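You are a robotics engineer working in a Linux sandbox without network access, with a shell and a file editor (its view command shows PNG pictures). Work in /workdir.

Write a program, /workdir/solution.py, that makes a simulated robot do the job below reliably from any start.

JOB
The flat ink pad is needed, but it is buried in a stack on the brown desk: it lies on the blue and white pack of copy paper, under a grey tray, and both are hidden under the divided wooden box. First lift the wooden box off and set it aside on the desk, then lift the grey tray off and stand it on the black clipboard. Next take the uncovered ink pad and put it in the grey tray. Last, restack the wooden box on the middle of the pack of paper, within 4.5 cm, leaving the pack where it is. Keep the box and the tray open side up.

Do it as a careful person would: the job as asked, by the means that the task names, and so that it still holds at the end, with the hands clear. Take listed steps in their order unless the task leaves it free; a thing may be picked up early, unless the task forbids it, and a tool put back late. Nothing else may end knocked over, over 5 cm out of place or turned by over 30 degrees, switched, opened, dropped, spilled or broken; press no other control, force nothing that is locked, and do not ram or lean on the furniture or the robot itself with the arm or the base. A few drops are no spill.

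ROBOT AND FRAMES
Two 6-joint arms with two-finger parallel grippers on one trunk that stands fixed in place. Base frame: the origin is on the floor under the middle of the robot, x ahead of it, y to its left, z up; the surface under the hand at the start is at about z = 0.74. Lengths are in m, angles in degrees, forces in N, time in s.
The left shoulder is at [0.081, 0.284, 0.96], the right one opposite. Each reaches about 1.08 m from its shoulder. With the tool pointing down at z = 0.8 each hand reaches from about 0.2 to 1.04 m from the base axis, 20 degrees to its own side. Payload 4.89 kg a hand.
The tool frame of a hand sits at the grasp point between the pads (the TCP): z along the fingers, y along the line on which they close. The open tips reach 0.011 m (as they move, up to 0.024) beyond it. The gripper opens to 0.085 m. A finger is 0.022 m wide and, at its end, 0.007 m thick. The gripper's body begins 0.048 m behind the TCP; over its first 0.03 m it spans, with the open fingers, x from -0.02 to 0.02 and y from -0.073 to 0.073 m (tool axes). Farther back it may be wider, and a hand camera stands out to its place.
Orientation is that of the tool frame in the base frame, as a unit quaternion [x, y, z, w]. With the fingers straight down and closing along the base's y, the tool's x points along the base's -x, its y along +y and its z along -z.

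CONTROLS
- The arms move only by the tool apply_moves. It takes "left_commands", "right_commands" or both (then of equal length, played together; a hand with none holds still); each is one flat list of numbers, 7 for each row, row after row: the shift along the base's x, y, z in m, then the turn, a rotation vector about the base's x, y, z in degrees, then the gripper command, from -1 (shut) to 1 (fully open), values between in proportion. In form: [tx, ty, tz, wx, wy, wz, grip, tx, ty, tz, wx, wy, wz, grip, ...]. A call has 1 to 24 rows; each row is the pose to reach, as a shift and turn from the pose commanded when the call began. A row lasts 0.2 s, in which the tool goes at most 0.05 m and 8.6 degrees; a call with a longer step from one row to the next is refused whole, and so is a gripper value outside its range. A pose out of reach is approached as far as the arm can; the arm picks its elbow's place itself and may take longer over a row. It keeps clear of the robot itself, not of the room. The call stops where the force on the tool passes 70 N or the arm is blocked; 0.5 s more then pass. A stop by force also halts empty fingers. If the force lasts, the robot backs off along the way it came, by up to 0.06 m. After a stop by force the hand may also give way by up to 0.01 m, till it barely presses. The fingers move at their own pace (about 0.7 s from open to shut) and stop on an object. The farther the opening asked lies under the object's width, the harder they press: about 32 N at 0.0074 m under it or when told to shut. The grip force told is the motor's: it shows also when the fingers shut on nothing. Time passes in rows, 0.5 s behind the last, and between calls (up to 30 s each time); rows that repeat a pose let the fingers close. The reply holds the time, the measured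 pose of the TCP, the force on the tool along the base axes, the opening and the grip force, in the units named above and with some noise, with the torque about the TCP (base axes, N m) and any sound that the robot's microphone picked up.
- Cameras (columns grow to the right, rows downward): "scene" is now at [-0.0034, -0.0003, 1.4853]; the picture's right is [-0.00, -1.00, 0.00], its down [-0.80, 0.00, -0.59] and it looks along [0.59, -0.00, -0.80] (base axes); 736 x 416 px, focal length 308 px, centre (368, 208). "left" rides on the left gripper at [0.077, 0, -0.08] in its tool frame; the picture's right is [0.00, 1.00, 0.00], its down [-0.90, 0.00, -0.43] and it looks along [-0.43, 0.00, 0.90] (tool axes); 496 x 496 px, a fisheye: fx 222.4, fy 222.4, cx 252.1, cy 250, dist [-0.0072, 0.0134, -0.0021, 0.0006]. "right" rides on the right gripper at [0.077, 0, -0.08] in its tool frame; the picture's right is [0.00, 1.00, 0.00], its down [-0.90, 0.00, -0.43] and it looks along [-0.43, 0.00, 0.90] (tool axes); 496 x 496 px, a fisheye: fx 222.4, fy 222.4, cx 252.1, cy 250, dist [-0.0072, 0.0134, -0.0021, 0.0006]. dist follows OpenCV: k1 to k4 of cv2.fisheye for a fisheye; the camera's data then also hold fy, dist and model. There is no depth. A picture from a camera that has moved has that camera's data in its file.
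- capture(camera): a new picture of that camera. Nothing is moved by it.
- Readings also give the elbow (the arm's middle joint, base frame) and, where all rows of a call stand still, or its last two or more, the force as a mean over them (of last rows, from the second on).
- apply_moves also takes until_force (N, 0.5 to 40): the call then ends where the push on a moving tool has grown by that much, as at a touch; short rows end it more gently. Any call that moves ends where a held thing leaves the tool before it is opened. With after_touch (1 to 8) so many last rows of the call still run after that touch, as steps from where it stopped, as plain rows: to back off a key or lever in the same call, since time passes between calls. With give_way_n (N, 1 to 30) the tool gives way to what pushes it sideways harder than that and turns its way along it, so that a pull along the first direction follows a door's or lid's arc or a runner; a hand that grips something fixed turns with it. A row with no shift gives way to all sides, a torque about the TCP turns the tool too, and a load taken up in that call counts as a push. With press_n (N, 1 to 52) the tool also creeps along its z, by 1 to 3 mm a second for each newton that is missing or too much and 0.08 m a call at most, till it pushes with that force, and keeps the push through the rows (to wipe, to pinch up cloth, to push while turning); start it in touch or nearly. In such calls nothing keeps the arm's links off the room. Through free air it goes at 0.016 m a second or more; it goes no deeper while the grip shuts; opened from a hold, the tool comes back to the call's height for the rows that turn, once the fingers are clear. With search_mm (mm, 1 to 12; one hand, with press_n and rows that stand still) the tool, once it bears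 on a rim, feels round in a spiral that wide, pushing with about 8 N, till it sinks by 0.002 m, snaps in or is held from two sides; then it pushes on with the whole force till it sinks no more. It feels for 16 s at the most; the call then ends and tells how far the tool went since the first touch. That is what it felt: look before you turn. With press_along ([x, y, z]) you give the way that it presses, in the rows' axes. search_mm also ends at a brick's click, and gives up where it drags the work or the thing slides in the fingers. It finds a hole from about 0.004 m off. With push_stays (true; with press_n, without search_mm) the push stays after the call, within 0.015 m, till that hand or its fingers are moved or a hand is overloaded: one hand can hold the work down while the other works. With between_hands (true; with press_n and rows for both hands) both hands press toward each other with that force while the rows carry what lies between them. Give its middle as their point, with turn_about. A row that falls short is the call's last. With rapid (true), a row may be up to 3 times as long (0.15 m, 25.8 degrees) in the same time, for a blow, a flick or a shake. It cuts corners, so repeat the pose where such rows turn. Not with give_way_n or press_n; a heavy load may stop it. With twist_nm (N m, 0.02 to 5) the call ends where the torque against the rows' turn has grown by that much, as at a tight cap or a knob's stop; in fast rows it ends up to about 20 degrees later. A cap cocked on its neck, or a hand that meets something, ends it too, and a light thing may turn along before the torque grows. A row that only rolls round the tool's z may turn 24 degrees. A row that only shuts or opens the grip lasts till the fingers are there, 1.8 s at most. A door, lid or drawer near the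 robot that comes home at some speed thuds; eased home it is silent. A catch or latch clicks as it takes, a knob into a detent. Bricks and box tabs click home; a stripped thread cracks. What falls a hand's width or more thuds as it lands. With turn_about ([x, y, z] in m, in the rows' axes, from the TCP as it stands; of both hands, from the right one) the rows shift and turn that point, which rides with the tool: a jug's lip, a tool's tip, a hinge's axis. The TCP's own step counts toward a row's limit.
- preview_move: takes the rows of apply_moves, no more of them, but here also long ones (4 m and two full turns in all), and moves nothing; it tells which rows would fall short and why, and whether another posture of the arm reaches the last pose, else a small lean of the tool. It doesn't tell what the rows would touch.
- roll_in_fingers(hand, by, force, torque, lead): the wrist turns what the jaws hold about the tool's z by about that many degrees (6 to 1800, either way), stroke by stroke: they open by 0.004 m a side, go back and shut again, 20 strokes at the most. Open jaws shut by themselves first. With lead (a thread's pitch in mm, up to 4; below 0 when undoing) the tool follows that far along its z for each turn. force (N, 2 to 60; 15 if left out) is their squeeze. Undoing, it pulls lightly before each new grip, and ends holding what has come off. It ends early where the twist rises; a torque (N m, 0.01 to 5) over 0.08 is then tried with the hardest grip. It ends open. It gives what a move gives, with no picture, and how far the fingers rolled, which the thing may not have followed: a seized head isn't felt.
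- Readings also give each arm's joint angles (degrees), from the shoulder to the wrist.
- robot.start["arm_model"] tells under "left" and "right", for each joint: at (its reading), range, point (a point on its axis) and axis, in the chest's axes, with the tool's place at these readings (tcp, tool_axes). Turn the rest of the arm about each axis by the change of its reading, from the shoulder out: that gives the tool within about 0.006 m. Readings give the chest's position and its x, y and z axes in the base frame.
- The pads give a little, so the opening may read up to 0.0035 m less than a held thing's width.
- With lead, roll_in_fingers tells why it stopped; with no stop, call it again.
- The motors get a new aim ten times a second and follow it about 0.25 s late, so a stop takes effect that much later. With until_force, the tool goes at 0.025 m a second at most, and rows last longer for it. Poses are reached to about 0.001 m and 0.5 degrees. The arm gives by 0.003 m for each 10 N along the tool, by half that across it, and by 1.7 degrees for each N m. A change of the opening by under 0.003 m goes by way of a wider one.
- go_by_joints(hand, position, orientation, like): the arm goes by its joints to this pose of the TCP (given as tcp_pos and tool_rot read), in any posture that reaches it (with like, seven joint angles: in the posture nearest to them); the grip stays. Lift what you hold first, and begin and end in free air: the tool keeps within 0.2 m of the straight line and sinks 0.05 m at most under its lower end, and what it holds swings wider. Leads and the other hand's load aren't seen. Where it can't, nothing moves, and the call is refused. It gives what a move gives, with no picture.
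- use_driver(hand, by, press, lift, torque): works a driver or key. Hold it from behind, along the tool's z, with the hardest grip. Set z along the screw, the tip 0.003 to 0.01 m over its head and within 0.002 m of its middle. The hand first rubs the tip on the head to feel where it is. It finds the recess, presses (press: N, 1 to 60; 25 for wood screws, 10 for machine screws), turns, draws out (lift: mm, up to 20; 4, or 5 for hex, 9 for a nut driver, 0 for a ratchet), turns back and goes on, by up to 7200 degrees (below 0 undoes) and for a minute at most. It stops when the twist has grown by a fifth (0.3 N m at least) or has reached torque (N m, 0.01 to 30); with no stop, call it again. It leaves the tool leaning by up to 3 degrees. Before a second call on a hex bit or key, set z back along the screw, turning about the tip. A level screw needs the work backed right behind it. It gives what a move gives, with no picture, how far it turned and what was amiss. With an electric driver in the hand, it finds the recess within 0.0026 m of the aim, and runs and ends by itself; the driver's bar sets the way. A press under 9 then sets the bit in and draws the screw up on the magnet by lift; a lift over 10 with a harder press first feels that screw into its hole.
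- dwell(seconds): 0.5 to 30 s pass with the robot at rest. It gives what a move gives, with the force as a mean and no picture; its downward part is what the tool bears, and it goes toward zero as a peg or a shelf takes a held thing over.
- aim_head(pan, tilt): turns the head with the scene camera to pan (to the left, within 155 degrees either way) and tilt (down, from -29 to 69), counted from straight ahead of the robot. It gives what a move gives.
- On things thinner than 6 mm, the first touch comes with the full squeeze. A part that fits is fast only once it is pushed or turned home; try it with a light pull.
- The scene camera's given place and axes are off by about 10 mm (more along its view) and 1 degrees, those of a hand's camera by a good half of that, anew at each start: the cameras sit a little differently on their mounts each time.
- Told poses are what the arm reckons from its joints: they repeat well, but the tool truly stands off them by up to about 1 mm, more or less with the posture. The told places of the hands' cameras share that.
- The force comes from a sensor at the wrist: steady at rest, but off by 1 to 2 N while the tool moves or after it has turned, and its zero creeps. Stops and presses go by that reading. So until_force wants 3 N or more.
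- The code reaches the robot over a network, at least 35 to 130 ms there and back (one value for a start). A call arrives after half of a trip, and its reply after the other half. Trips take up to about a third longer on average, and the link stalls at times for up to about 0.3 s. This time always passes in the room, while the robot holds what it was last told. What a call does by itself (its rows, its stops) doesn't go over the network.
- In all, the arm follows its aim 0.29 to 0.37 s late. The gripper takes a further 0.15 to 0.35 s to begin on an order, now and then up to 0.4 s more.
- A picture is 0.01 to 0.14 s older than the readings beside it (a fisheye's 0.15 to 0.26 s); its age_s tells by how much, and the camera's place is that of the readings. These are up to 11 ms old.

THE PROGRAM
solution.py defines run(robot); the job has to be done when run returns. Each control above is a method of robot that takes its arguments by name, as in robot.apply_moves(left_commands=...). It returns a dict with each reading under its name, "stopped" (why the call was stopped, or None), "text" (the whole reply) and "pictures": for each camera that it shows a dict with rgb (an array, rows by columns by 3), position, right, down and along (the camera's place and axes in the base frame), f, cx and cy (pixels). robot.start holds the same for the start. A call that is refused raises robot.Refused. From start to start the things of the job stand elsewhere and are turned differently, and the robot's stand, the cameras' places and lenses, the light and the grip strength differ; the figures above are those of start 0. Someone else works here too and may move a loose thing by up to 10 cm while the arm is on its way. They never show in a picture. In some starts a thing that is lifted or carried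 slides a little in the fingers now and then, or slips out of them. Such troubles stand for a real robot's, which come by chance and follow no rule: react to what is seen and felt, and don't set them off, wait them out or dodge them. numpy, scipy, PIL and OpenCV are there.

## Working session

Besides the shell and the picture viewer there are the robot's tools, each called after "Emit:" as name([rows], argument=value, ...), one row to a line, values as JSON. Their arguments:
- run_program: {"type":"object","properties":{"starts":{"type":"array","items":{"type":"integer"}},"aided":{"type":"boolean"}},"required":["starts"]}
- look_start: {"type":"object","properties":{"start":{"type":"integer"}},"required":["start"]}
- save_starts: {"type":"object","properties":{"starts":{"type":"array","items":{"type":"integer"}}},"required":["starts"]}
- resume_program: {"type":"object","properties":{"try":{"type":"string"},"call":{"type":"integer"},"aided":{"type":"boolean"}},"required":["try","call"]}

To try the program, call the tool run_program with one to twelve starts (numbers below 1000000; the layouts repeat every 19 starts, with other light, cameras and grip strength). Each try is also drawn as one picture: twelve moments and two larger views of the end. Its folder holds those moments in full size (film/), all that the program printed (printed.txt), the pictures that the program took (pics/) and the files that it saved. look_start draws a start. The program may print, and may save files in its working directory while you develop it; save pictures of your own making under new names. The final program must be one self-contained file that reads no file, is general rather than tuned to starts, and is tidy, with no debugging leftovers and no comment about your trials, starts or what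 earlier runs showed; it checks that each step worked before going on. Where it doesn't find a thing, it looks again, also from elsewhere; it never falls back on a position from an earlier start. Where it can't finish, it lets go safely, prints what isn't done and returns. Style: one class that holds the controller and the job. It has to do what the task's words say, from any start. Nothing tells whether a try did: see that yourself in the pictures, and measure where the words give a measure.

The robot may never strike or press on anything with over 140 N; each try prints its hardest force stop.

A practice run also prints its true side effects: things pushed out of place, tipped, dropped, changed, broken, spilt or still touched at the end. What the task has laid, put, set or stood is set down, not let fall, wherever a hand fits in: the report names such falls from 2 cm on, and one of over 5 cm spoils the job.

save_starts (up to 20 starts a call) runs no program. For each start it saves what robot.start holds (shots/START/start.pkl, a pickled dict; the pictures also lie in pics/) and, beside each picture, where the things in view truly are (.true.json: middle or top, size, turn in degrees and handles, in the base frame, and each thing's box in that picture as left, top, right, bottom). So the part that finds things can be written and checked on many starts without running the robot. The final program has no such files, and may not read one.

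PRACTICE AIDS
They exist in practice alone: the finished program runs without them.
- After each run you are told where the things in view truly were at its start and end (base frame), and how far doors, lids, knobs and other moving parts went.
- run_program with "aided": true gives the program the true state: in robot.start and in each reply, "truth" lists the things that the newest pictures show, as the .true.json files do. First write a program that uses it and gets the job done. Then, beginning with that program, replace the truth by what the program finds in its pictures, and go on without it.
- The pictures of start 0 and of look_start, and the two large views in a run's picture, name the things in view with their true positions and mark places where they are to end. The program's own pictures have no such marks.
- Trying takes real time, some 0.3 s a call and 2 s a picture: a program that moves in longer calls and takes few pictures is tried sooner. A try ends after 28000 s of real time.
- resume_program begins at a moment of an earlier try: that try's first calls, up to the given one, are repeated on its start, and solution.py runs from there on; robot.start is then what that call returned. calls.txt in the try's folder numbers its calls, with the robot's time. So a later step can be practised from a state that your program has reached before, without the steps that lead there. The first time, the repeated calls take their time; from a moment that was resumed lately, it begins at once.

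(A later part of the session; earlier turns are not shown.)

```bash
cd /workdir/dev; ls -la; cat v1_core.py
```

```text
total 16456
drwxr-xr-x 2 agent agent     4096 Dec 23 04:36 .
drwxr-xr-x 8 agent agent     4096 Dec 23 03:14 ..
-rw-r--r-- 1 agent agent     1775 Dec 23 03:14 base.py
-rw-r--r-- 1 agent agent      518 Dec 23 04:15 build.py
-rw-r--r-- 1 agent agent      334 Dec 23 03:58 cal_010_start11.pkl
-rw-r--r-- 1 agent agent      334 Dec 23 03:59 cal_010_start12.pkl
-rw-r--r-- 1 agent agent      334 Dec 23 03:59 cal_010_start17.pkl
-rw-r--r-- 1 agent agent      334 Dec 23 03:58 cal_010_start2.pkl
-rw-r--r-- 1 agent agent      334 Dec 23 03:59 cal_010_start5.pkl
-rw-r--r-- 1 agent agent      334 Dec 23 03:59 cal_010_start7.pkl
-rw-r--r-- 1 agent agent      334 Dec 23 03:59 cal_012_start19.pkl
-rw-r--r-- 1 agent agent      334 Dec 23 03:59 cal_012_start22.pkl
-rw-r--r-- 1 agent agent      334 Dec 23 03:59 cal_012_start23.pkl
-rw-r--r-- 1 agent agent      334 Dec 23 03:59 cal_012_start24.pkl
-rw-r--r-- 1 agent agent      334 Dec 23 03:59 cal_012_start26.pkl
-rw-r--r-- 1 agent agent      334 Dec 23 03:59 cal_012_start27.pkl
-rw-r--r-- 1 agent agent      334 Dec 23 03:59 cal_012_start28.pkl
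-rw-r--r-- 1 agent agent      334 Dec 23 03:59 cal_012_start29.pkl
-rw-r--r-- 1 agent agent      334 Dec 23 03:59 cal_012_start32.pkl
-rw-r--r-- 1 agent agent      334 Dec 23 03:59 cal_012_start34.pkl
-rw-r--r-- 1 agent agent      334 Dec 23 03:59 cal_012_start37.pkl
-rw-r--r-- 1 agent agent      334 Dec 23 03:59 cal_012_start63.pkl
-rw-r--r-- 1 agent agent     1668 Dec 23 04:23 d2.py
-rw-r--r-- 1 agent agent     1633 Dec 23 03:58 data.py
-rw-r--r-- 1 agent agent     3838 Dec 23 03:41 fitbox.py
-rw-r--r-- 1 agent agent     6626 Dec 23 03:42 gather.py
-rw-r--r-- 1 agent agent 16658499 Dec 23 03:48 mean.pkl
-rw-r--r-- 1 agent agent      696 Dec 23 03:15 sheet.py
-rw-r--r-- 1 agent agent      633 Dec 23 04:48 t1.py
-rw-r--r-- 1 agent agent      170 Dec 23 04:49 t2.py
-rw-r--r-- 1 agent agent      512 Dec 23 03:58 t_cal.py
-rw-r--r-- 1 agent agent     1440 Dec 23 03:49 t_find.py
-rw-r--r-- 1 agent agent      889 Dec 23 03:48 t_shape.py
-rw-r--r-- 1 agent agent    13110 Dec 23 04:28 v1_core.py
-rw-r--r-- 1 agent agent    10276 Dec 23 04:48 v2_find.py
-rw-r--r-- 1 agent agent    16500 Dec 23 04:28 v3_job.py
-rw-r--r-- 1 agent agent     3862 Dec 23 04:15 wrap_dev.py
"""Digs the ink pad out of its stack and restacks the wooden box.

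The box is set aside on the desk, the tray is stood on the clipboard, the pad is put in the tray
and the box goes onto the middle of the pack of paper. One arm does all of it. Things are found
by fitting their known shapes to the pictures of that arm's hand camera.

Poses are 4 x 4 matrices in the base frame, with a thing's origin in its middle. Lengths are in
metres and angles in degrees.
"""
import itertools
from types import SimpleNamespace

import cv2
import numpy as np
from numpy.linalg import inv, norm
from scipy import ndimage
from scipy.optimize import least_squares
from scipy.spatial.transform import Rotation

DESK_Z = 0.74
PACK_TOP = DESK_Z + 0.052

# Solid shapes, as blocks given by (middle, half size).
BOX = (((0, 0, -0.024), (0.099, 0.1793, 0.025)), ((0, 0, 0), (0.0917, 0.0036, 0.049)))
TRAY = (((0, 0, 0), (0.08, 0.11, 0.0175)),)
PAD = (((0, 0, 0), (0.055, 0.072, 0.008)),)
PACK = (((0, 0, 0), (0.15, 0.106, 0.026)),)
BOARD = (((0, 0, 0), (0.13, 0.085, 0.002)),)

TRAY_FLOOR = -0.0125          # height of the tray's floor in its own frame
FELT = (0, -0.0355, 0.006)    # middle of the red felt in the frame of the open ink pad


# ---------------------------------------------------------------- geometry

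def frame(position=(0, 0, 0), yaw=0.0, pitch=0.0):
    pose = np.eye(4)
    pose[:3, :3] = Rotation.from_euler("ZY", [yaw, pitch], degrees=True).as_matrix()
    pose[:3, 3] = position
    return pose


def nudge(change):
    """The pose for a shift followed by a rotation vector in radians."""
    pose = np.eye(4)
    pose[:3, :3] = cv2.Rodrigues(np.asarray(change[3:6], float))[0]
    pose[:3, 3] = change[:3]
    return pose


def transform(pose, points):
    return np.asarray(points) @ pose[:3, :3].T + pose[:3, 3]


def wrap(angle, period=360):
    return (angle + period / 2) % period - period / 2


def yaw_of(pose):
    """The turn about the vertical, read from the y axis so that it also serves for the tool."""
    return np.degrees(np.arctan2(-pose[0, 1], pose[1, 1]))


def tilt_of(pose):
    return np.degrees(np.arccos(np.clip(pose[2, 2], -1, 1)))


def distance(a, b):
    """How far apart two poses are, seen from above."""
    return norm(a[:2, 3] - b[:2, 3])


def level(pose):
    return frame(pose[:3, 3], yaw_of(pose))


def at_height(pose, z):
    return frame((0, 0, z - pose[2, 3])) @ pose


def agree(pose, place):
    """Whether a thing stands at a place, either way round."""
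    return (distance(pose, place) < 0.015 and abs(pose[2, 3] - place[2, 3]) < 0.012
            and tilt_of(pose) < 5 and abs(wrap(yaw_of(pose) - yaw_of(place), 180)) < 8)


def block_points(block, count=2):
    return block[0] + np.array(list(itertools.product(np.linspace(-1, 1, count), repeat=3))) * block[1]


def corners(pose, shape):
    """The corners of a shape's blocks, lower and upper ones in turn."""
    return transform(pose, np.concatenate([block_points(block) for block in shape]))


def clearance(points, pose, shape):
    """How near the nearest of the points comes to a shape."""
    local = transform(inv(pose), points)
    return min(norm(np.maximum(abs(local - middle) - half, 0), axis=1).min() for middle, half in shape)


def gripper_shape(opening):
    """The gripper's body, fingers and finger links, in the tool's frame."""
    tip = np.interp(opening, (0.02, 0.06, 0.085), (0.024, 0.019, 0.011))
    shape = [((0, 0, -0.1), (0.02, 0.075, 0.05))]
    for side in (-1, 1):
        shape.append(((0, side * (opening / 2 + 0.004), tip - 0.02), (0.011, 0.004, 0.02)))
        shape.append(((0, side * (opening / 2 + 0.014), tip - 0.067), (0.02, 0.018, 0.03)))
    return shape


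# ---------------------------------------------------------------- pictures

def white_balance(picture):
    """The gains that turn a picture's median colour into the warm grey of the room."""
    pixels = cv2.blur(np.float32(picture["rgb"]), (5, 5)).reshape(-1, 3)
    pixels = pixels[(pixels.min(axis=1) > 12) & (pixels.max(axis=1) < 240)]
    return np.array([1.045, 1, 0.97]) / np.median(pixels / pixels[:, 1:2], axis=0)


def make_view(picture, mount, gain):
    """A white-balanced picture with its camera; mount corrects the camera's told place."""
    told = frame(picture["position"])
    told[:3, :3] = np.column_stack([picture["right"], picture["down"], picture["along"]])
    rgb = picture["rgb"].astype(np.float32) * np.float32(gain)
    usable = np.ones(rgb.shape[:2], np.uint8)
    fisheye = picture.get("model") == "fisheye"
    if fisheye:
        rows, columns = np.indices(usable.shape)
        usable[np.hypot(columns - picture["cx"], rows - picture["cy"]) > 0.485 * len(usable)] = 0
    return SimpleNamespace(
        rgb=rgb, usable=usable, camera=told @ mount, dist=picture["dist"] if fisheye else None,
        focal=np.array([picture["f"], picture.get("fy", picture["f"])]),
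        centre=np.array([picture["cx"], picture["cy"]]))


def project(view, points):
    local = (np.asarray(points) - view.camera[:3, 3]) @ view.camera[:3, :3]
    if view.dist is None:
        scale = 1 / np.maximum(local[..., 2], 1e-3)
    else:
        radius = np.hypot(local[..., 0], local[..., 1]) + 1e-9
        angle = np.arctan2(radius, local[..., 2])
        scale = angle * np.polyval([*view.dist[::-1], 1], angle ** 2) / radius
    return view.centre + view.focal * local[..., :2] * scale[..., None]


def sample(image, pixels):
    return cv2.remap(image, pixels.astype(np.float32), None, cv2.INTER_LINEAR)


def without(view, pose, shape, margin=0.004):
    """The view with the part that a known thing covers marked as unusable."""
    usable = view.usable.copy()
    for middle, half in shape:
        points = transform(pose, block_points((middle, np.add(half, margin)), 5))
        cv2.fillConvexPoly(usable, cv2.convexHull(np.int32(project(view, points).round())), 0)
    return SimpleNamespace(**{**vars(view), "usable": usable})


def grid(reach, cell, yaw=0):
    """The x and y of a square grid's cells, in axes that are turned by yaw against the grid."""
    steps = np.arange(-round(reach / cell), round(reach / cell) + 1) * cell
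    points = (steps + 1j * steps[:, None]) * np.exp(-1j * np.radians(yaw))
    return points.real, points.imag


def plan(view, plane, reach, cell):
    """The picture's pixels for a square grid on a plane: columns along its x, rows along its y."""
    x, y = grid(reach, cell)
    return project(view, transform(plane, np.dstack([x, y, 0 * x]))).astype(np.float32)


def woodness(rgb):
    green, blue = rgb[..., 1], rgb[..., 2]
    return np.clip(((green - blue) / (green + blue + 20) - 0.04) / 0.12, 0, 1)


def warmth(rgb):
    return np.maximum(rgb[..., 0] - rgb[..., 2], 0) / 80


def redness(rgb):
    red, green = rgb[..., 0], rgb[..., 1]
    return (red - green) / (red + green + 10)


def lightness(rgb):
    return np.log(rgb.mean(axis=-1) + 10)


# ---------------------------------------------------------------- fitting shapes to edges

def silhouette(shape, eye):
    """Points on the outline that a shape has from the eye, with tangents and outward directions."""
    found = []
    for block, axis, side_a, side_b in itertools.product(shape, range(3), (-1, 1), (-1, 1)):
        middle, half = np.array(block)
        corner = np.insert([side_a, side_b], axis, 0)
        if np.count_nonzero((eye - middle) * corner > half) != 1:
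            continue
        along = np.eye(3)[axis]
        steps = np.linspace(-1, 1, int(half[axis] / 0.003) + 3)[1:-1, None]
        points = middle + (corner + steps * along) * half
        outward = np.cross(along, points - eye)
        outward *= np.sign(outward @ (corner * half))[:, None]
        clear = np.ones(len(points), bool)
        for other in shape:
            if other is not block:
                bounds = other[0] + np.outer([-1, 1], np.add(other[1], 0.002))
                hits = (bounds[:, None] - eye) / (points - eye + 1e-12)
                clear &= hits.min(axis=0).max(axis=1) > hits.max(axis=0).min(axis=1)
        found.append(np.stack([points, 0 * points + along, outward])[:, clear])
    return np.concatenate(found, axis=1)


def rectangle(middle, half_x, half_y, corner, spacing=0.005):
    """Points on the straight sides of a level rectangle, with tangents and outward directions."""
    found = []
    for outward in np.array([[1, 0, 0], [-1, 0, 0], [0, 1, 0], [0, -1, 0]]):
        along = abs(outward[[1, 0, 2]])
        length = along @ (half_x, half_y, 0) - corner
        steps = np.linspace(-length, length, int(2 * length / spacing) + 1)[:, None]
        points = middle + outward * (half_x, half_y, 0) + steps * along
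        found.append(np.stack([points, 0 * points + along, 0 * points + outward]))
    return np.concatenate(found, axis=1)


def match_edges(view, pose, outline, image, least, reach):
    """Looks across an outline, within reach pixels, for a step in the image of at least least.

    In a one-channel image the step has to fall outwards; in a colour image it may go either way.
    Returns the outline's points that have one, its pixels and directions, and how many were seen.
    """
    points, along, outward = outline
    pixels = project(view, transform(pose, points))
    across = (project(view, transform(pose, points + 1e-3 * along)) - pixels)[:, ::-1] * (1, -1)
    away = project(view, transform(pose, points + 1e-3 * outward)) - pixels
    across *= (np.sign((across * away).sum(axis=1)) / (norm(across, axis=1) + 1e-9))[:, None]
    offsets = np.arange(-reach - 3, reach + 3.1, 0.25)
    lines = pixels[:, None] + offsets[:, None] * across[:, None]
    step = -10 * ndimage.gaussian_filter1d(sample(image, lines), 4, axis=1, order=1)
    if step.ndim == 3:
        step = norm(step, axis=2)
    usable = ndimage.minimum_filter1d(sample(view.usable, lines), 13, axis=1)
    step = (step * usable * (1 - 0.3 * (offsets / reach) ** 2))[:, 12:-12]
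    seen = usable[:, len(offsets) // 2] > 0
    good = seen & (step.max(axis=1) > least)
    targets = pixels + offsets[12:-12][step.argmax(axis=1), None] * across
    return points[good], targets[good], across[good], np.count_nonzero(seen)


def edge_errors(view, pose, match):
    points, targets, across, _ = match
    return ((project(view, transform(pose, points)) - targets) * across).sum(axis=1)


def fit_pose(views, pose, edges, reaches, lift=0.05, lean=20):
    """Fits a thing's edges to the views, within ever fewer pixels.

    lift and lean say about how far its height and tilt may stray from those of the given pose.
    Returns the pose and the share of the outline that lies on an edge in the pictures.
    """
    change = np.zeros(6)
    slack = np.array([0.1, 0.1, lift, np.radians(lean), np.radians(lean), 1.0])
    for reach in reaches:
        now = pose @ nudge(change)
        outlines = [(view, edge) for view in views for edge in edges(view, now, reach)]
        matches = [(view, match_edges(view, now, *edge, reach)) for view, edge in outlines]

        def errors(x):
            moved = pose @ nudge(x)
            misses = np.concatenate([edge_errors(view, moved, match) for view, match in matches])
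            return np.concatenate([soften(misses, reach), 2 * x / slack])

        change = least_squares(errors, change, x_scale=0.01, max_nfev=15).x
    pose = pose @ nudge(change)
    hits = sum(np.count_nonzero(abs(edge_errors(view, pose, match)) < 1.5) for view, match in matches)
    seen = sum(match[3] for _, match in matches)
    return pose, hits / max(seen, 0.6 * sum(edge[0].shape[1] for _, edge in outlines))


def soften(misses, reach):
    """Shrinks large pixel errors, so that wrongly matched edges count for little."""
    scale = max(0.7, reach / 4)
    return np.sign(misses) * np.sqrt(np.log1p((misses / scale) ** 2))


def box_edges(view, pose, reach):
    outline = silhouette(BOX, (inv(pose) @ view.camera)[:3, 3])
    return [(outline, woodness(view.rgb) if reach > 3 else warmth(view.rgb), 0.12)]


def fit_mount(views, box):
    """Finds how the hand camera sits on its mount from views of the box from different sides.

    Returns the correction of the camera's place and the share of the outlines that agree with it.
    """
    change = np.zeros(12)
    slack = np.array([0.1] * 3 + [1.0] * 3 + [0.008] * 3 + [0.012] * 3)

    def mounted(x):
        return [SimpleNamespace(**{**vars(view), "camera": view.camera @ nudge(x[6:])}) for view in views]

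    for reach in (16, 8, 4, 2.5, 2.5):
        now = box @ nudge(change)
        matches = [match_edges(view, now, *box_edges(view, now, reach)[0], reach) for view in mounted(change)]

        def misses(x):
            pairs = zip(mounted(x), matches)
            return np.concatenate([edge_errors(view, box @ nudge(x), match) for view, match in pairs])

        change = least_squares(lambda x: np.concatenate([soften(misses(x), reach), 2 * x / slack]),
                               change, x_scale=0.01, max_nfev=20).x
    hits = np.count_nonzero(abs(misses(change)) < 1.5)
    return nudge(change[6:]), hits / max(1, sum(match[3] for match in matches))
```

```bash
cd /workdir/dev; cat v2_find.py
```

```text
# ---------------------------------------------------------------- finding things

def beyond(x, y, half_x, half_y):
    """How far points lie outside a rectangle about the origin; negative inside."""
    return np.maximum(abs(x) - half_x, abs(y) - half_y)


def band(depth, inner, outer):
    """Weights that average over the cells between two depths."""
    cells = (depth >= inner) & (depth < outer)
    return cells / np.count_nonzero(cells)


def contrast(image, size, level):
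    """Near 1 where the image is above its surroundings by level, near -1 where it is below."""
    return np.tanh((cv2.GaussianBlur(image, None, size / 4) - cv2.GaussianBlur(image, None, size)) / level)


def match_pattern(images, plane, cell, pattern, yaws, count=1):
    """The poses on a plane where a pattern of weights best matches some plan images, with scores."""
    middle = len(images[0]) // 2
    found = []
    for yaw in yaws:
        weights = pattern(*grid(0.2, cell, yaw))
        score = sum(cv2.filter2D(np.float32(image), -1, np.float32(weight), borderType=cv2.BORDER_CONSTANT)
                    for image, weight in zip(images, weights))
        _, best, _, place = cv2.minMaxLoc(score)
        found.append((best, plane @ frame([*(np.subtract(place, middle) * cell), 0], yaw)))
    chosen = []
    for score, pose in sorted(found, key=lambda item: -item[0]):
        if all(distance(pose, other) > 0.015 or abs(wrap(yaw_of(pose) - yaw_of(other))) > 15 for other, _ in chosen):
            chosen.append((pose, score))
    return chosen[:count]


def search_level(views, z, layers, pattern, yaws, count=1):
    """Matches a pattern to layers made from what the views show at the height z."""
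    plane = frame([*np.mean([view.camera[:2, 3] for view in views], axis=0), z])
    total = seen = 0
    for view in views:
        pixels = plan(view, plane, 0.48, 0.003)
        usable = cv2.erode(sample(view.usable, pixels), np.ones((5, 5)))
        total = total + np.array(layers(sample(view.rgb, pixels))) * usable
        seen = seen + usable
    return match_pattern(total / np.maximum(seen, 1), plane, 0.003, pattern, yaws, count)


def largest_patch(view, mask, plane, reach, cell):
    """The middle and the direction of the length (y) of a mask's largest patch on a plane, and its area."""
    image = sample(np.uint8(mask) * view.usable, plan(view, plane, reach, cell))
    image = cv2.morphologyEx(image, cv2.MORPH_OPEN, np.ones((3, 3)))
    contours, _ = cv2.findContours(image, cv2.RETR_EXTERNAL, cv2.CHAIN_APPROX_SIMPLE)
    if not contours:
        return None, 0
    contour = max(contours, key=cv2.contourArea)
    middle, (width, height), angle = cv2.minAreaRect(contour)
    place = frame([*(np.array(middle) * cell - reach), 0], angle + 90 * (width > height))
    return plane @ place, cv2.contourArea(contour) * cell ** 2


def best_fit(fits, least):
    pose, share = max(fits, key=lambda fit: fit[1], default=(None, 0))
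    best_fit.last = sorted([round(float(f[1]), 3) for f in fits])[::-1]  # DEV
    return pose if share >= least else None


def wood_patch(view, z):
    mask = woodness(cv2.blur(view.rgb, (3, 3))) > 0.35
    pose, area = largest_patch(view, mask, frame([0.6, 0, z]), 1.0, 0.005)
    return pose if area > 0.02 else None


def find_box(views):
    guesses = [wood_patch(view, DESK_Z + height) for view in views for height in (0.05, 0.1, 0.15)]
    return best_fit([fit_pose(views, guess, box_edges, (30, 20, 10, 5, 2.5, 2.5))
                     for guess in guesses if guess is not None], 0.75)


def tray_edges(view, pose, reach):
    rim = rectangle((0, 0, 0.0165), 0.0798, 0.1098, 0.02)
    floor = rectangle((0, 0, TRAY_FLOOR), 0.075, 0.105, 0.02)
    eye = (inv(pose) @ view.camera)[:3, 3]
    floor = floor[:, ((floor[0] - eye) * floor[2]).sum(axis=1) > 0.01]
    return [(rim, np.log(view.rgb + 10), 0.25), (floor, -lightness(view.rgb), 0.1)]


def find_tray(views):
    def layers(rgb):
        light = lightness(rgb)
        grey = np.ptp(rgb, axis=2) < 0.2 * rgb.mean(axis=2) + 3
        return contrast(light, 4, 0.05), grey - abs(contrast(light, 3, 0.08))

    def pattern(x, y):
        depth = beyond(x, y, 0.08, 0.11)
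        return band(depth, -0.008, 0) - band(depth, -0.027, -0.015), band(depth, -1, -0.03) / 2

    guesses = [pose @ frame([0, 0, -0.0175]) for height in (0.038, 0.07, 0.102)
               for pose, _ in search_level(views, DESK_Z + height, layers, pattern, range(0, 180, 6), 2)]
    return best_fit([fit_pose(views, guess, tray_edges, (14, 8, 4, 2.5, 2.5)) for guess in guesses], 0.7)


def board_edges(view, pose, reach):
    board = rectangle((0, 0, 0.001), 0.13, 0.085, 0.015)
    clip = rectangle((0.1005, 0, 0.0045), 0.0233, 0.0492, 0.006, 0.002)
    clip = clip[:, (clip[2, :, 0] <= 0) | (abs(clip[0, :, 1]) > 0.02)]
    return [(board, -redness(cv2.GaussianBlur(view.rgb, None, 1.0)), 0.015), (clip, lightness(view.rgb), 0.1)]


def beyond_clip(x, y):
    """How far points of the clipboard lie outside the clip's plate, tab and wire."""
    plate = np.minimum(beyond(x - 0.1105, y, 0.0135, 0.05), beyond(x - 0.13, y, 0.014, 0.016))
    return np.minimum(plate, abs(beyond(x - 0.1, y, 0.0205, 0.0465)) - 0.0025)


def clip_likeness(view, pose):
    """How well the picture correlates with a bright clip on a dark clipboard at this pose."""
    pixels = plan(view, pose @ frame((0.1, 0, 0.005)), 0.07, 0.001)
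    x, y = grid(0.07, 0.001)
    depth = beyond_clip(x + 0.1, y)
    near = depth < 0.012
    seen = near & (sample(view.usable, pixels) > 0)
    if seen.sum() < 0.5 * near.sum():
        return 0.0
    light = cv2.GaussianBlur(lightness(sample(view.rgb, pixels)), None, 1.5)
    return np.corrcoef(np.tanh(-depth / 0.003)[seen], light[seen])[0, 1]


def find_board(views):
    """The clipboard, with x towards its clip."""
    def layers(rgb):
        detail = contrast(lightness(rgb), 2.5, 0.1)
        return detail, abs(detail), contrast(np.clip(redness(rgb), -0.02, 0.12), 5, 0.01)

    def pattern(x, y):
        depth, clip = beyond(x, y, 0.13, 0.085), beyond_clip(x, y)
        return (band(clip, -0.004, 0) - band(clip, 0.002, 0.008),
                -0.4 * band(beyond(x + 0.028, y, 0.09, 0.073), -1, 0),
                0.3 * (band(depth, 0.002, 0.012) - band(depth, -0.012, -0.002)))

    poses = [fit_pose(views, guess @ frame((0, 0, -0.004)), board_edges, (5, 3, 2.5), 0.001, 0.2)[0]
             for guess, _ in search_level(views, DESK_Z + 0.006, layers, pattern, range(0, 360, 4), 8)]
    return best_fit([(pose, max(clip_likeness(view, pose) for view in views)) for pose in poses], 0.62)


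def pack_edges(view, pose, reach):
    return [(rectangle((0, 0, 0.025), 0.149, 0.105, 0.01), view.rgb[..., 2] / 255, 0.08)]


def find_pack(views):
    """The pack of paper, with y towards its white half."""
    def layers(rgb):
        blue = rgb[..., 2]
        printed = np.clip((blue - rgb[..., 0]) / (blue + 10) * 6 - 1, 0, 1)
        white = np.clip(blue / np.percentile(blue, 99.5) * 4 - 1.8, 0, 1) * (1 - printed)
        return 2 * (printed + white) - 1, white - printed

    def pattern(x, y):
        depth = beyond(x, y, 0.15, 0.106)
        inside = band(depth, -1, 0)
        return inside - band(depth, 0, 0.012) / 4, inside * np.sign(y + 0.012)

    (guess, score), = search_level(views, PACK_TOP, layers, pattern, range(0, 360, 4))
    pose, share = fit_pose(views, guess @ frame((0, 0, -0.026)), pack_edges, (10, 5, 2.5, 2.5), 0.001, 0.2)
    best_fit.last = round(score, 2), round(share, 2); find_pack.pose = pose  # DEV
    return pose if score > 0.5 and share > 0.5 else None


def felt(rgb):
    return (rgb[..., 0] - rgb[..., 1] - 2 * abs(rgb[..., 1] - rgb[..., 2])) / (rgb[..., 0] + 60)


def pad_edges(view, pose, reach):
    red = np.maximum(view.rgb[..., 0] - view.rgb[..., 1], 0) / 100
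    edges = [(rectangle(FELT, 0.05, 0.0315, 0.004, 0.002), red, 0.1)]
    if reach < 5:
        lid = rectangle((0, 0.0375, 0.002), 0.055, 0.035, 0.006, 0.004)
        edges.append((lid[:, lid[2, :, 1] >= 0], np.log(view.rgb + 10), 0.12))
    return edges


def find_pad(views):
    """The open ink pad, with y towards its lid."""
    view = views[0]
    mask = felt(cv2.blur(view.rgb, (3, 3))) > 0.25
    fits = []
    for height in (0.025, 0.066):
        patch, area = largest_patch(view, mask, frame([*view.camera[:2, 3], DESK_Z + height]), 0.45, 0.002)
        for turn in (0, 180) if area > 0.001 else ():
            guess = patch @ frame(yaw=90 + turn) @ inv(frame(FELT))
            pose, share = fit_pose(views, guess, pad_edges, (20, 10, 5, 3, 2.5))
            lid = sample(view.rgb, plan(view, pose @ frame([0, 0.037, -0.004]), 0.024, 0.002))
            ink = sample(view.rgb, plan(view, pose @ frame(FELT), 0.024, 0.002))
            dark = (lid.max(axis=2) < 0.9 * ink[..., 0].mean()) & (np.ptp(lid, axis=2) < 0.2 * lid.mean(axis=2) + 3)
            fits.append((pose, share + 0.3 * (dark.mean() - 1)))
    return best_fit(fits, 0.7)


def find_free_desk(views, plane):
    """The pose on the desk, near the plane's origin, with most bare desk under and around the box."""
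    reach, cell = 0.5, 0.005
    brown = 0
    for view in views:
        red, green, blue = cv2.split(cv2.GaussianBlur(view.rgb, None, 2))
        tint = (red - green - np.maximum(green - blue, 0)) / (red + green + 10)
        brown = np.maximum(brown, sample(tint * view.usable, plan(view, plane, reach, cell)))
    find_free_desk.brown = brown  # DEV
    for least in (0.045, 0.035, 0.025):
        bare = cv2.morphologyEx(np.uint8(brown > least), cv2.MORPH_CLOSE, np.ones((5, 5)))
        room = cv2.distanceTransform(bare, cv2.DIST_L2, cv2.DIST_MASK_PRECISE) * cell
        places = []
        for yaw in range(0, 180, 3):
            footprint = np.uint8(beyond(*grid(0.21, cell, yaw), 0.1, 0.18) < cell / 2)
            narrowest = cv2.erode(room, footprint, borderValue=0)
            spot = cv2.minMaxLoc(narrowest + 0.5 * cv2.filter2D(room, -1, footprint / footprint.sum()))[3]
            places.append((plane @ frame([*(np.array(spot) * cell - reach), 0], yaw), narrowest[spot[::-1]]))
        place = best_fit(places, 0.014)
        best_fit.last = [least] + best_fit.last  # DEV
        if place is not None:
            return place
    return None
```

```bash
cd /workdir/dev; cat v3_job.py
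```

```text
# ---------------------------------------------------------------- the job

OPEN = 0.085                          # the gripper's full opening
DOWN = np.diag([-1.0, 1, -1, 1])      # the tool with its fingers straight down
CAMERA = (0.077, 0, -0.08)            # the hand camera in the tool's frame
WRIST_RANGE = 120                     # how far the hand is turned about the vertical, either way
TOUCH = 5                             # the force in N that counts as a touch
ATTEMPTS = 8                          # how often a thing is picked up at most in one step
PARKED = (0.55, -0.48, 1.3)           # where the right hand waits
HIGH = 1.17                           # a height at which the hand is well above the desk and its things

# Places for the camera: over the arm's whole range, around the box, and over the desk around the stack.
OVERVIEWS = [frame((x, y, HIGH - CAMERA[2])) for x in (0.45, 0.65) for y in (-0.1, 0.15, 0.4, 0.65)]
CALIBRATION_LOOKOUTS = [
    frame((0, 0.25, 0.31)), frame((0, -0.25, 0.31)), frame((0, 0, 0.33), -70), frame((0, 0, 0.33), 70),
    frame((0.04, 0, 0.27), 0, 20), frame((0, 0, 0.23))]
DESK_LOOKOUTS = [frame((0, 0.39, 0.51), -90), frame((0, -0.39, 0.51), 90)]

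# What lies beneath what in the stack, and how far their middles are apart.
BENEATH = {"box": ("tray", 0.067), "tray": ("ink pad", 0.025), "ink pad": ("pack", 0.034)}

# In each thing's own frame: lookout is where the camera goes to see it, and grasps are places for
# the TCP. The fingers come with opening, are told to close to squeeze, and stop between the two
# widths if they hold the thing. The things in under may come to hide the mark that it is known by.
THINGS = {
    "box": SimpleNamespace(
        shape=BOX, find=find_box, edges=box_edges, lookout=frame((0, 0, 0.29)), under=(),
        grasps=[frame((0, 0, 0.02))], opening=0.045, squeeze=0.0, widths=(0.004, 0.014)),
    "tray": SimpleNamespace(
        shape=TRAY, find=find_tray, edges=tray_edges, lookout=frame((0, 0, 0.22)), under=(),
        grasps=[frame((x, 0, 0.0145), 90) for x in (-0.079, 0.079)],
        opening=0.034, squeeze=0.0, widths=(0.001, 0.008)),
    "ink pad": SimpleNamespace(
        shape=PAD, find=find_pad, edges=pad_edges, lookout=frame((0, -0.02, 0.17)), under=(),
        grasps=[frame((0, -0.034, 0))], opening=OPEN, squeeze=0.063, widths=(0.069, 0.08)),
    "clipboard": SimpleNamespace(
        shape=BOARD, find=find_board, lookout=frame((0.1, 0, 0.28), 90), under=("box", "tray"),
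        mark=((0.11, 0, 0), (0.02, 0.055, 0))),
    "pack": SimpleNamespace(
        shape=PACK, find=find_pack, lookout=frame((0, 0, 0.34), 90), under=("box",),
        mark=PACK[0]),
}


class Job:
    """Drives the left arm through the job, looking before and after each step."""

    def __init__(self, robot):
        self.robot = robot
        self.state = robot.start
        self.gain = white_balance(robot.start["pictures"]["left"])
        self.mount = np.eye(4)
        self.opening = OPEN
        self.poses = {}
        self.expected = {}
        self.free_place = None
        self.held = None

    def run(self):
        steps = [
            ("set the wooden box aside on the desk", "box", self.place_on_desk),
            ("stand the grey tray on the clipboard", "tray", self.place_on_clipboard),
            ("put the ink pad in the tray", "ink pad", self.place_in_tray),
            ("restack the box on the pack of paper", "box", self.place_on_pack),
        ]
        to_do = list(steps)
        try:
            self.park_right_arm()
            self.calibrate()
            while to_do:
                self.put(*to_do[0][1:])
                print("Done:", to_do.pop(0)[0])
            for step in steps[1:3]:
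                to_do = [step]
                self.put(*step[1:], set_down=True)
            print("The job is done.")
        except (RuntimeError, self.robot.Refused) as reason:
            print(f"Stopped: {reason}. Not done: {'; '.join(step[0] for step in to_do)}.")
        self.clear_hand()

    # ------------------------------------------------------------ moving

    def tool(self, hand="left"):
        pose = frame(self.state[f"{hand}_tcp_pos"])
        pose[:3, :3] = Rotation.from_quat(self.state[f"{hand}_tool_rot"]).as_matrix()
        return pose

    def move(self, target, step=0.04, hand="left", **options):
        """Moves a hand straight to a pose, by step each row; tells whether nothing stopped it."""
        for _ in range(4):
            here = self.tool(hand)
            shift = target[:3, 3] - here[:3, 3]
            spin = yaw_of(target) - yaw_of(here)
            lean = Rotation.from_matrix((frame(yaw=-spin) @ target @ inv(here))[:3, :3]).as_rotvec()
            count = int(max(norm(shift) / step, (abs(spin) + np.degrees(norm(lean))) / 8)) + 1
            rows = []
            for part in np.arange(1, min(count, 20) + 1) / count:
                turn = Rotation.from_euler("z", spin * part, degrees=True) * Rotation.from_rotvec(lean * part)
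                rows += np.r_[shift * part, turn.as_rotvec(degrees=True), 2 * self.opening / OPEN - 1].tolist()
            self.state = self.robot.apply_moves(**{f"{hand}_commands": rows}, **options)
            if self.state["stopped"] or count <= 20:
                return not self.state["stopped"]
        return False

    def set_opening(self, opening):
        self.opening = opening
        self.state = self.robot.apply_moves(left_commands=[0, 0, 0, 0, 0, 0, 2 * opening / OPEN - 1])

    def safe_height(self):
        """A height at which the empty hand passes over all known things."""
        tops = [corners(pose, THINGS[name].shape)[:, 2].max() for name, pose in self.poses.items()]
        return max(tops, default=DESK_Z) + 0.045

    def travel(self, target, opening=OPEN):
        """Takes the empty hand up, across and down to a pose; tells whether it got there."""
        height = max(self.tool()[2, 3], target[2, 3], self.safe_height())
        if height > self.tool()[2, 3] + 0.005:
            self.move(at_height(self.tool(), height))
        self.opening = opening
        arrived = self.move(at_height(target, height))
        if arrived and height > target[2, 3] + 0.003:
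            arrived = self.move(target, 0.03)
        return arrived and distance(self.tool(), target) < 0.005

    def park_right_arm(self):
        self.move(at_height(self.tool("right"), PARKED[2]), hand="right")
        self.move(frame(PARKED) @ DOWN, hand="right")

    def clear_hand(self):
        """Sets down whatever is still held, and raises the hand."""
        if self.is_holding():
            self.move(at_height(self.tool(), DESK_Z), 0.004, until_force=TOUCH)
            self.set_opening(THINGS[self.held].opening)
        self.move(at_height(self.tool(), HIGH))

    # ------------------------------------------------------------ looking

    def capture(self, hidden_by=(), margin=0.003):
        """A view from the hand camera, without the gripper and the named things."""
        self.state = self.robot.dwell(seconds=0.5)
        view = make_view(self.robot.capture(camera="left")["pictures"]["left"], self.mount, self.gain)
        view = without(view, self.tool(), gripper_shape(self.state["left_grip_width"]), margin)
        for name in hidden_by:
            view = without(view, self.poses[name], THINGS[name].shape)
        return view

    def look(self, lookout, hidden_by=(), margin=0.003):
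        """A view with the camera at the lookout, or as far above it as the hand has to stay."""
        tool = lookout @ DOWN @ inv(frame(CAMERA))
        self.travel(at_height(tool, max(tool[2, 3], self.safe_height())))
        return self.capture(hidden_by, margin)

    def lookout_for(self, name, pose):
        """The lookout above a thing, turned whichever way round is easier for the wrist."""
        lookout = level(pose) @ THINGS[name].lookout
        yaws = [yaw for yaw in wrap(yaw_of(lookout) + np.array([0, 180])) if abs(yaw) <= WRIST_RANGE]
        return frame(lookout[:3, 3], min(yaws, key=lambda yaw: abs(yaw - yaw_of(self.tool()))))

    def sight(self, name, lookout):
        """Looks for a thing from both sides of a lookout, and again from above it if it is elsewhere."""
        thing = THINGS[name]
        for _ in range(3):
            views = [self.look(lookout @ frame((0.025 * side, 0.04 * side, 0)), thing.under) for side in (-1, 1)]
            pose = thing.find(views)
            if pose is None:
                return None
            before, lookout = lookout, self.lookout_for(name, pose)
            if distance(lookout, before) < 0.06 and before[2, 3] - lookout[2, 3] < 0.1:
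                return pose
        return None

    def locate(self, name):
        """Finds a thing afresh: first where it is expected, then from all over the arm's range."""
        expected = self.poses.get(name, self.expected.get(name))
        pose = None if expected is None else self.sight(name, self.lookout_for(name, expected))
        if pose is None and self.is_covered(name):
            return self.poses[name]
        near = self.tool() if expected is None else expected
        lookouts = sorted(OVERVIEWS, key=lambda lookout: distance(lookout, near))
        while pose is None and lookouts:
            pose = self.sight(name, lookouts.pop(0))
        if pose is None:
            raise RuntimeError(f"the {name} was not found")
        self.poses[name] = pose
        if name in BENEATH:
            lower, depth = BENEATH[name]
            self.expected.setdefault(lower, level(pose) @ frame((0, 0, -depth)))
        return pose

    def is_covered(self, name):
        """Whether a thing was seen before and its mark now lies under another thing."""
        thing = THINGS[name]
        for other in thing.under if name in self.poses else ():
            cover = level(self.poses[other])
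            mark = transform(at_height(self.poses[name], cover[2, 3]), block_points(thing.mark, 5))
            if clearance(mark, cover, THINGS[other].shape) < 0.003:
                return True
        return False

    def calibrate(self):
        """Finds how the hand camera sits on its mount by looking at the box from several sides."""
        for _ in range(3):
            box = self.locate("box")
            views = [self.look(frame(box[:3, 3]) @ lookout, margin=0.012) for lookout in CALIBRATION_LOOKOUTS]
            mount, share = fit_mount(views, box)
            if share > 0.88:
                self.mount = mount
                return
        raise RuntimeError("the views of the box do not agree with each other")

    def is_unmoved(self, name):
        """Whether a picture from where the hand is shows a thing's edges where they were."""
        thing, pose = THINGS[name], self.poses[name]
        now, share = fit_pose([self.capture(thing.under)], pose, thing.edges, (8, 4, 2.5), 0.003, 1)
        return share > 0.7 and distance(now, pose) < 0.005

    # ------------------------------------------------------------ where things go

    def place_on_desk(self):
        box = self.poses["box"]
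        standing = at_height(level(box), DESK_Z + 0.049)
        if self.free_place is None or not agree(box, standing):
            stack = frame([*self.expected["tray"][:2, 3], DESK_Z])
            place = find_free_desk([self.look(stack @ lookout, ["box"]) for lookout in DESK_LOOKOUTS], stack)
            if place is not None:
                self.free_place = at_height(place, standing[2, 3])
        if self.free_place is None:
            raise RuntimeError("no free place for the box was found on the desk")
        return self.free_place

    def place_on_clipboard(self):
        return self.locate("clipboard") @ frame((-0.036, 0, 0.0195), 90)

    def place_in_tray(self):
        return level(self.locate("tray")) @ frame((0, 0, TRAY_FLOOR + 0.008))

    def place_on_pack(self):
        return self.locate("pack") @ frame((0, 0, 0.075), 90)

    # ------------------------------------------------------------ handling

    def put(self, name, find_place, set_down=False):
        """Carries a thing to its place until it has been set down there and is seen to be there."""
        for attempt in itertools.count():
            pose, place = self.locate(name), find_place()
            if set_down and agree(pose, place):
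                return
            if attempt == ATTEMPTS:
                raise RuntimeError(f"the {name} could not be brought to its place")
            grasp, place = self.choose_grasp(name, place)
            set_down = self.pick(name, grasp) and self.carry(name, place)

    def choose_grasp(self, name, place):
        """The grasp, and which way round the thing ends, with most room and least turning."""
        thing, pose = THINGS[name], self.poses[name]
        hand = corners(np.eye(4), gripper_shape(thing.opening))
        options = []
        for spot, flip, turn in itertools.product(thing.grasps, (0, 180), (0, 180)):
            grasp, end = spot @ frame(yaw=flip) @ DOWN, place @ frame(yaw=turn)
            tools = pose @ grasp, end @ grasp
            room = sum(min(0.04, clearance(transform(tool, hand), self.poses[other], THINGS[other].shape))
                       for tool in tools for other in {"box", "pack"} & set(self.poses) - {name})
            first, last = map(yaw_of, tools)
            excess = max(abs(first), abs(last), WRIST_RANGE) - WRIST_RANGE
            options.append((0.01 * excess + 5e-5 * (abs(first) + abs(last - first)) - room, grasp, end))
        return min(options, key=lambda option: option[0])[1:]

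    def is_holding(self):
        return self.held is not None and self.state["left_grip_width"] > THINGS[self.held].widths[0]

    def pick(self, name, grasp):
        """Closes the fingers on a thing; tells whether they hold it."""
        thing, pose = THINGS[name], self.poses[name]
        hover = pose @ grasp @ frame((0, 0, -0.07))
        if not self.travel(hover, thing.opening):
            return False
        if not self.is_unmoved(name):
            if distance(self.locate(name), pose) > 0.003 or not self.travel(hover, thing.opening):
                return False
        if not self.move(pose @ grasp, 0.004, until_force=TOUCH):
            short = -(inv(pose @ grasp) @ self.tool())[2, 3]
            self.move(self.tool() @ frame((0, 0, -0.004)))  # the fingers grow longer as they close
            if short > 0.02:
                self.withdraw()
                return False
        self.held = name
        self.set_opening(thing.squeeze)
        if not self.is_holding() or self.state["left_grip_width"] > thing.widths[1]:
            self.set_opening(thing.opening)
            self.withdraw()
        return self.held is not None

    def carry(self, name, place):
        """Takes the held thing to a place, or back if that is blocked; tells whether it stands there."""
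        origin = self.tool()
        hold = inv(self.poses[name]) @ origin
        shape = THINGS[name].shape
        underside = corners(self.poses[name], shape[:1])[::2, 2].max()
        half_height = -corners(np.eye(4), shape)[:, 2].min()
        height = max(underside, PACK_TOP) + 0.025 + half_height + hold[2, 3]
        set_down = self.bring(place @ hold, height)
        if self.is_holding() and not set_down:
            print(f"The place for the {name} is blocked; taking it back.")
            self.bring(origin, height)
        self.poses[name] = self.tool() @ inv(hold)
        if self.is_holding():
            self.set_opening(THINGS[name].opening)
        else:
            print(f"The {name} slipped out of the fingers.")
        self.withdraw()
        return set_down

    def bring(self, target, height):
        """Lifts the held thing, takes it across and lowers it; tells whether it met the ground there."""
        self.move(at_height(self.tool(), height), 0.015)
        if self.is_holding():
            self.move(at_height(target, height), 0.03)
        if not self.is_holding():
            return False
        touched = not self.move(at_height(target, target[2, 3] - 0.02), 0.004, until_force=TOUCH)
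        return touched and self.is_holding() and norm(self.tool()[:3, 3] - target[:3, 3]) < 0.022

    def withdraw(self):
        """Draws the hand back along its fingers, going on if a late stop ends the move."""
        self.held = None
        target = self.tool() @ frame((0, 0, -0.07))
        if not self.move(target, 0.02):
            self.move(target, 0.02)


def run(robot):
    Job(robot).run()
```

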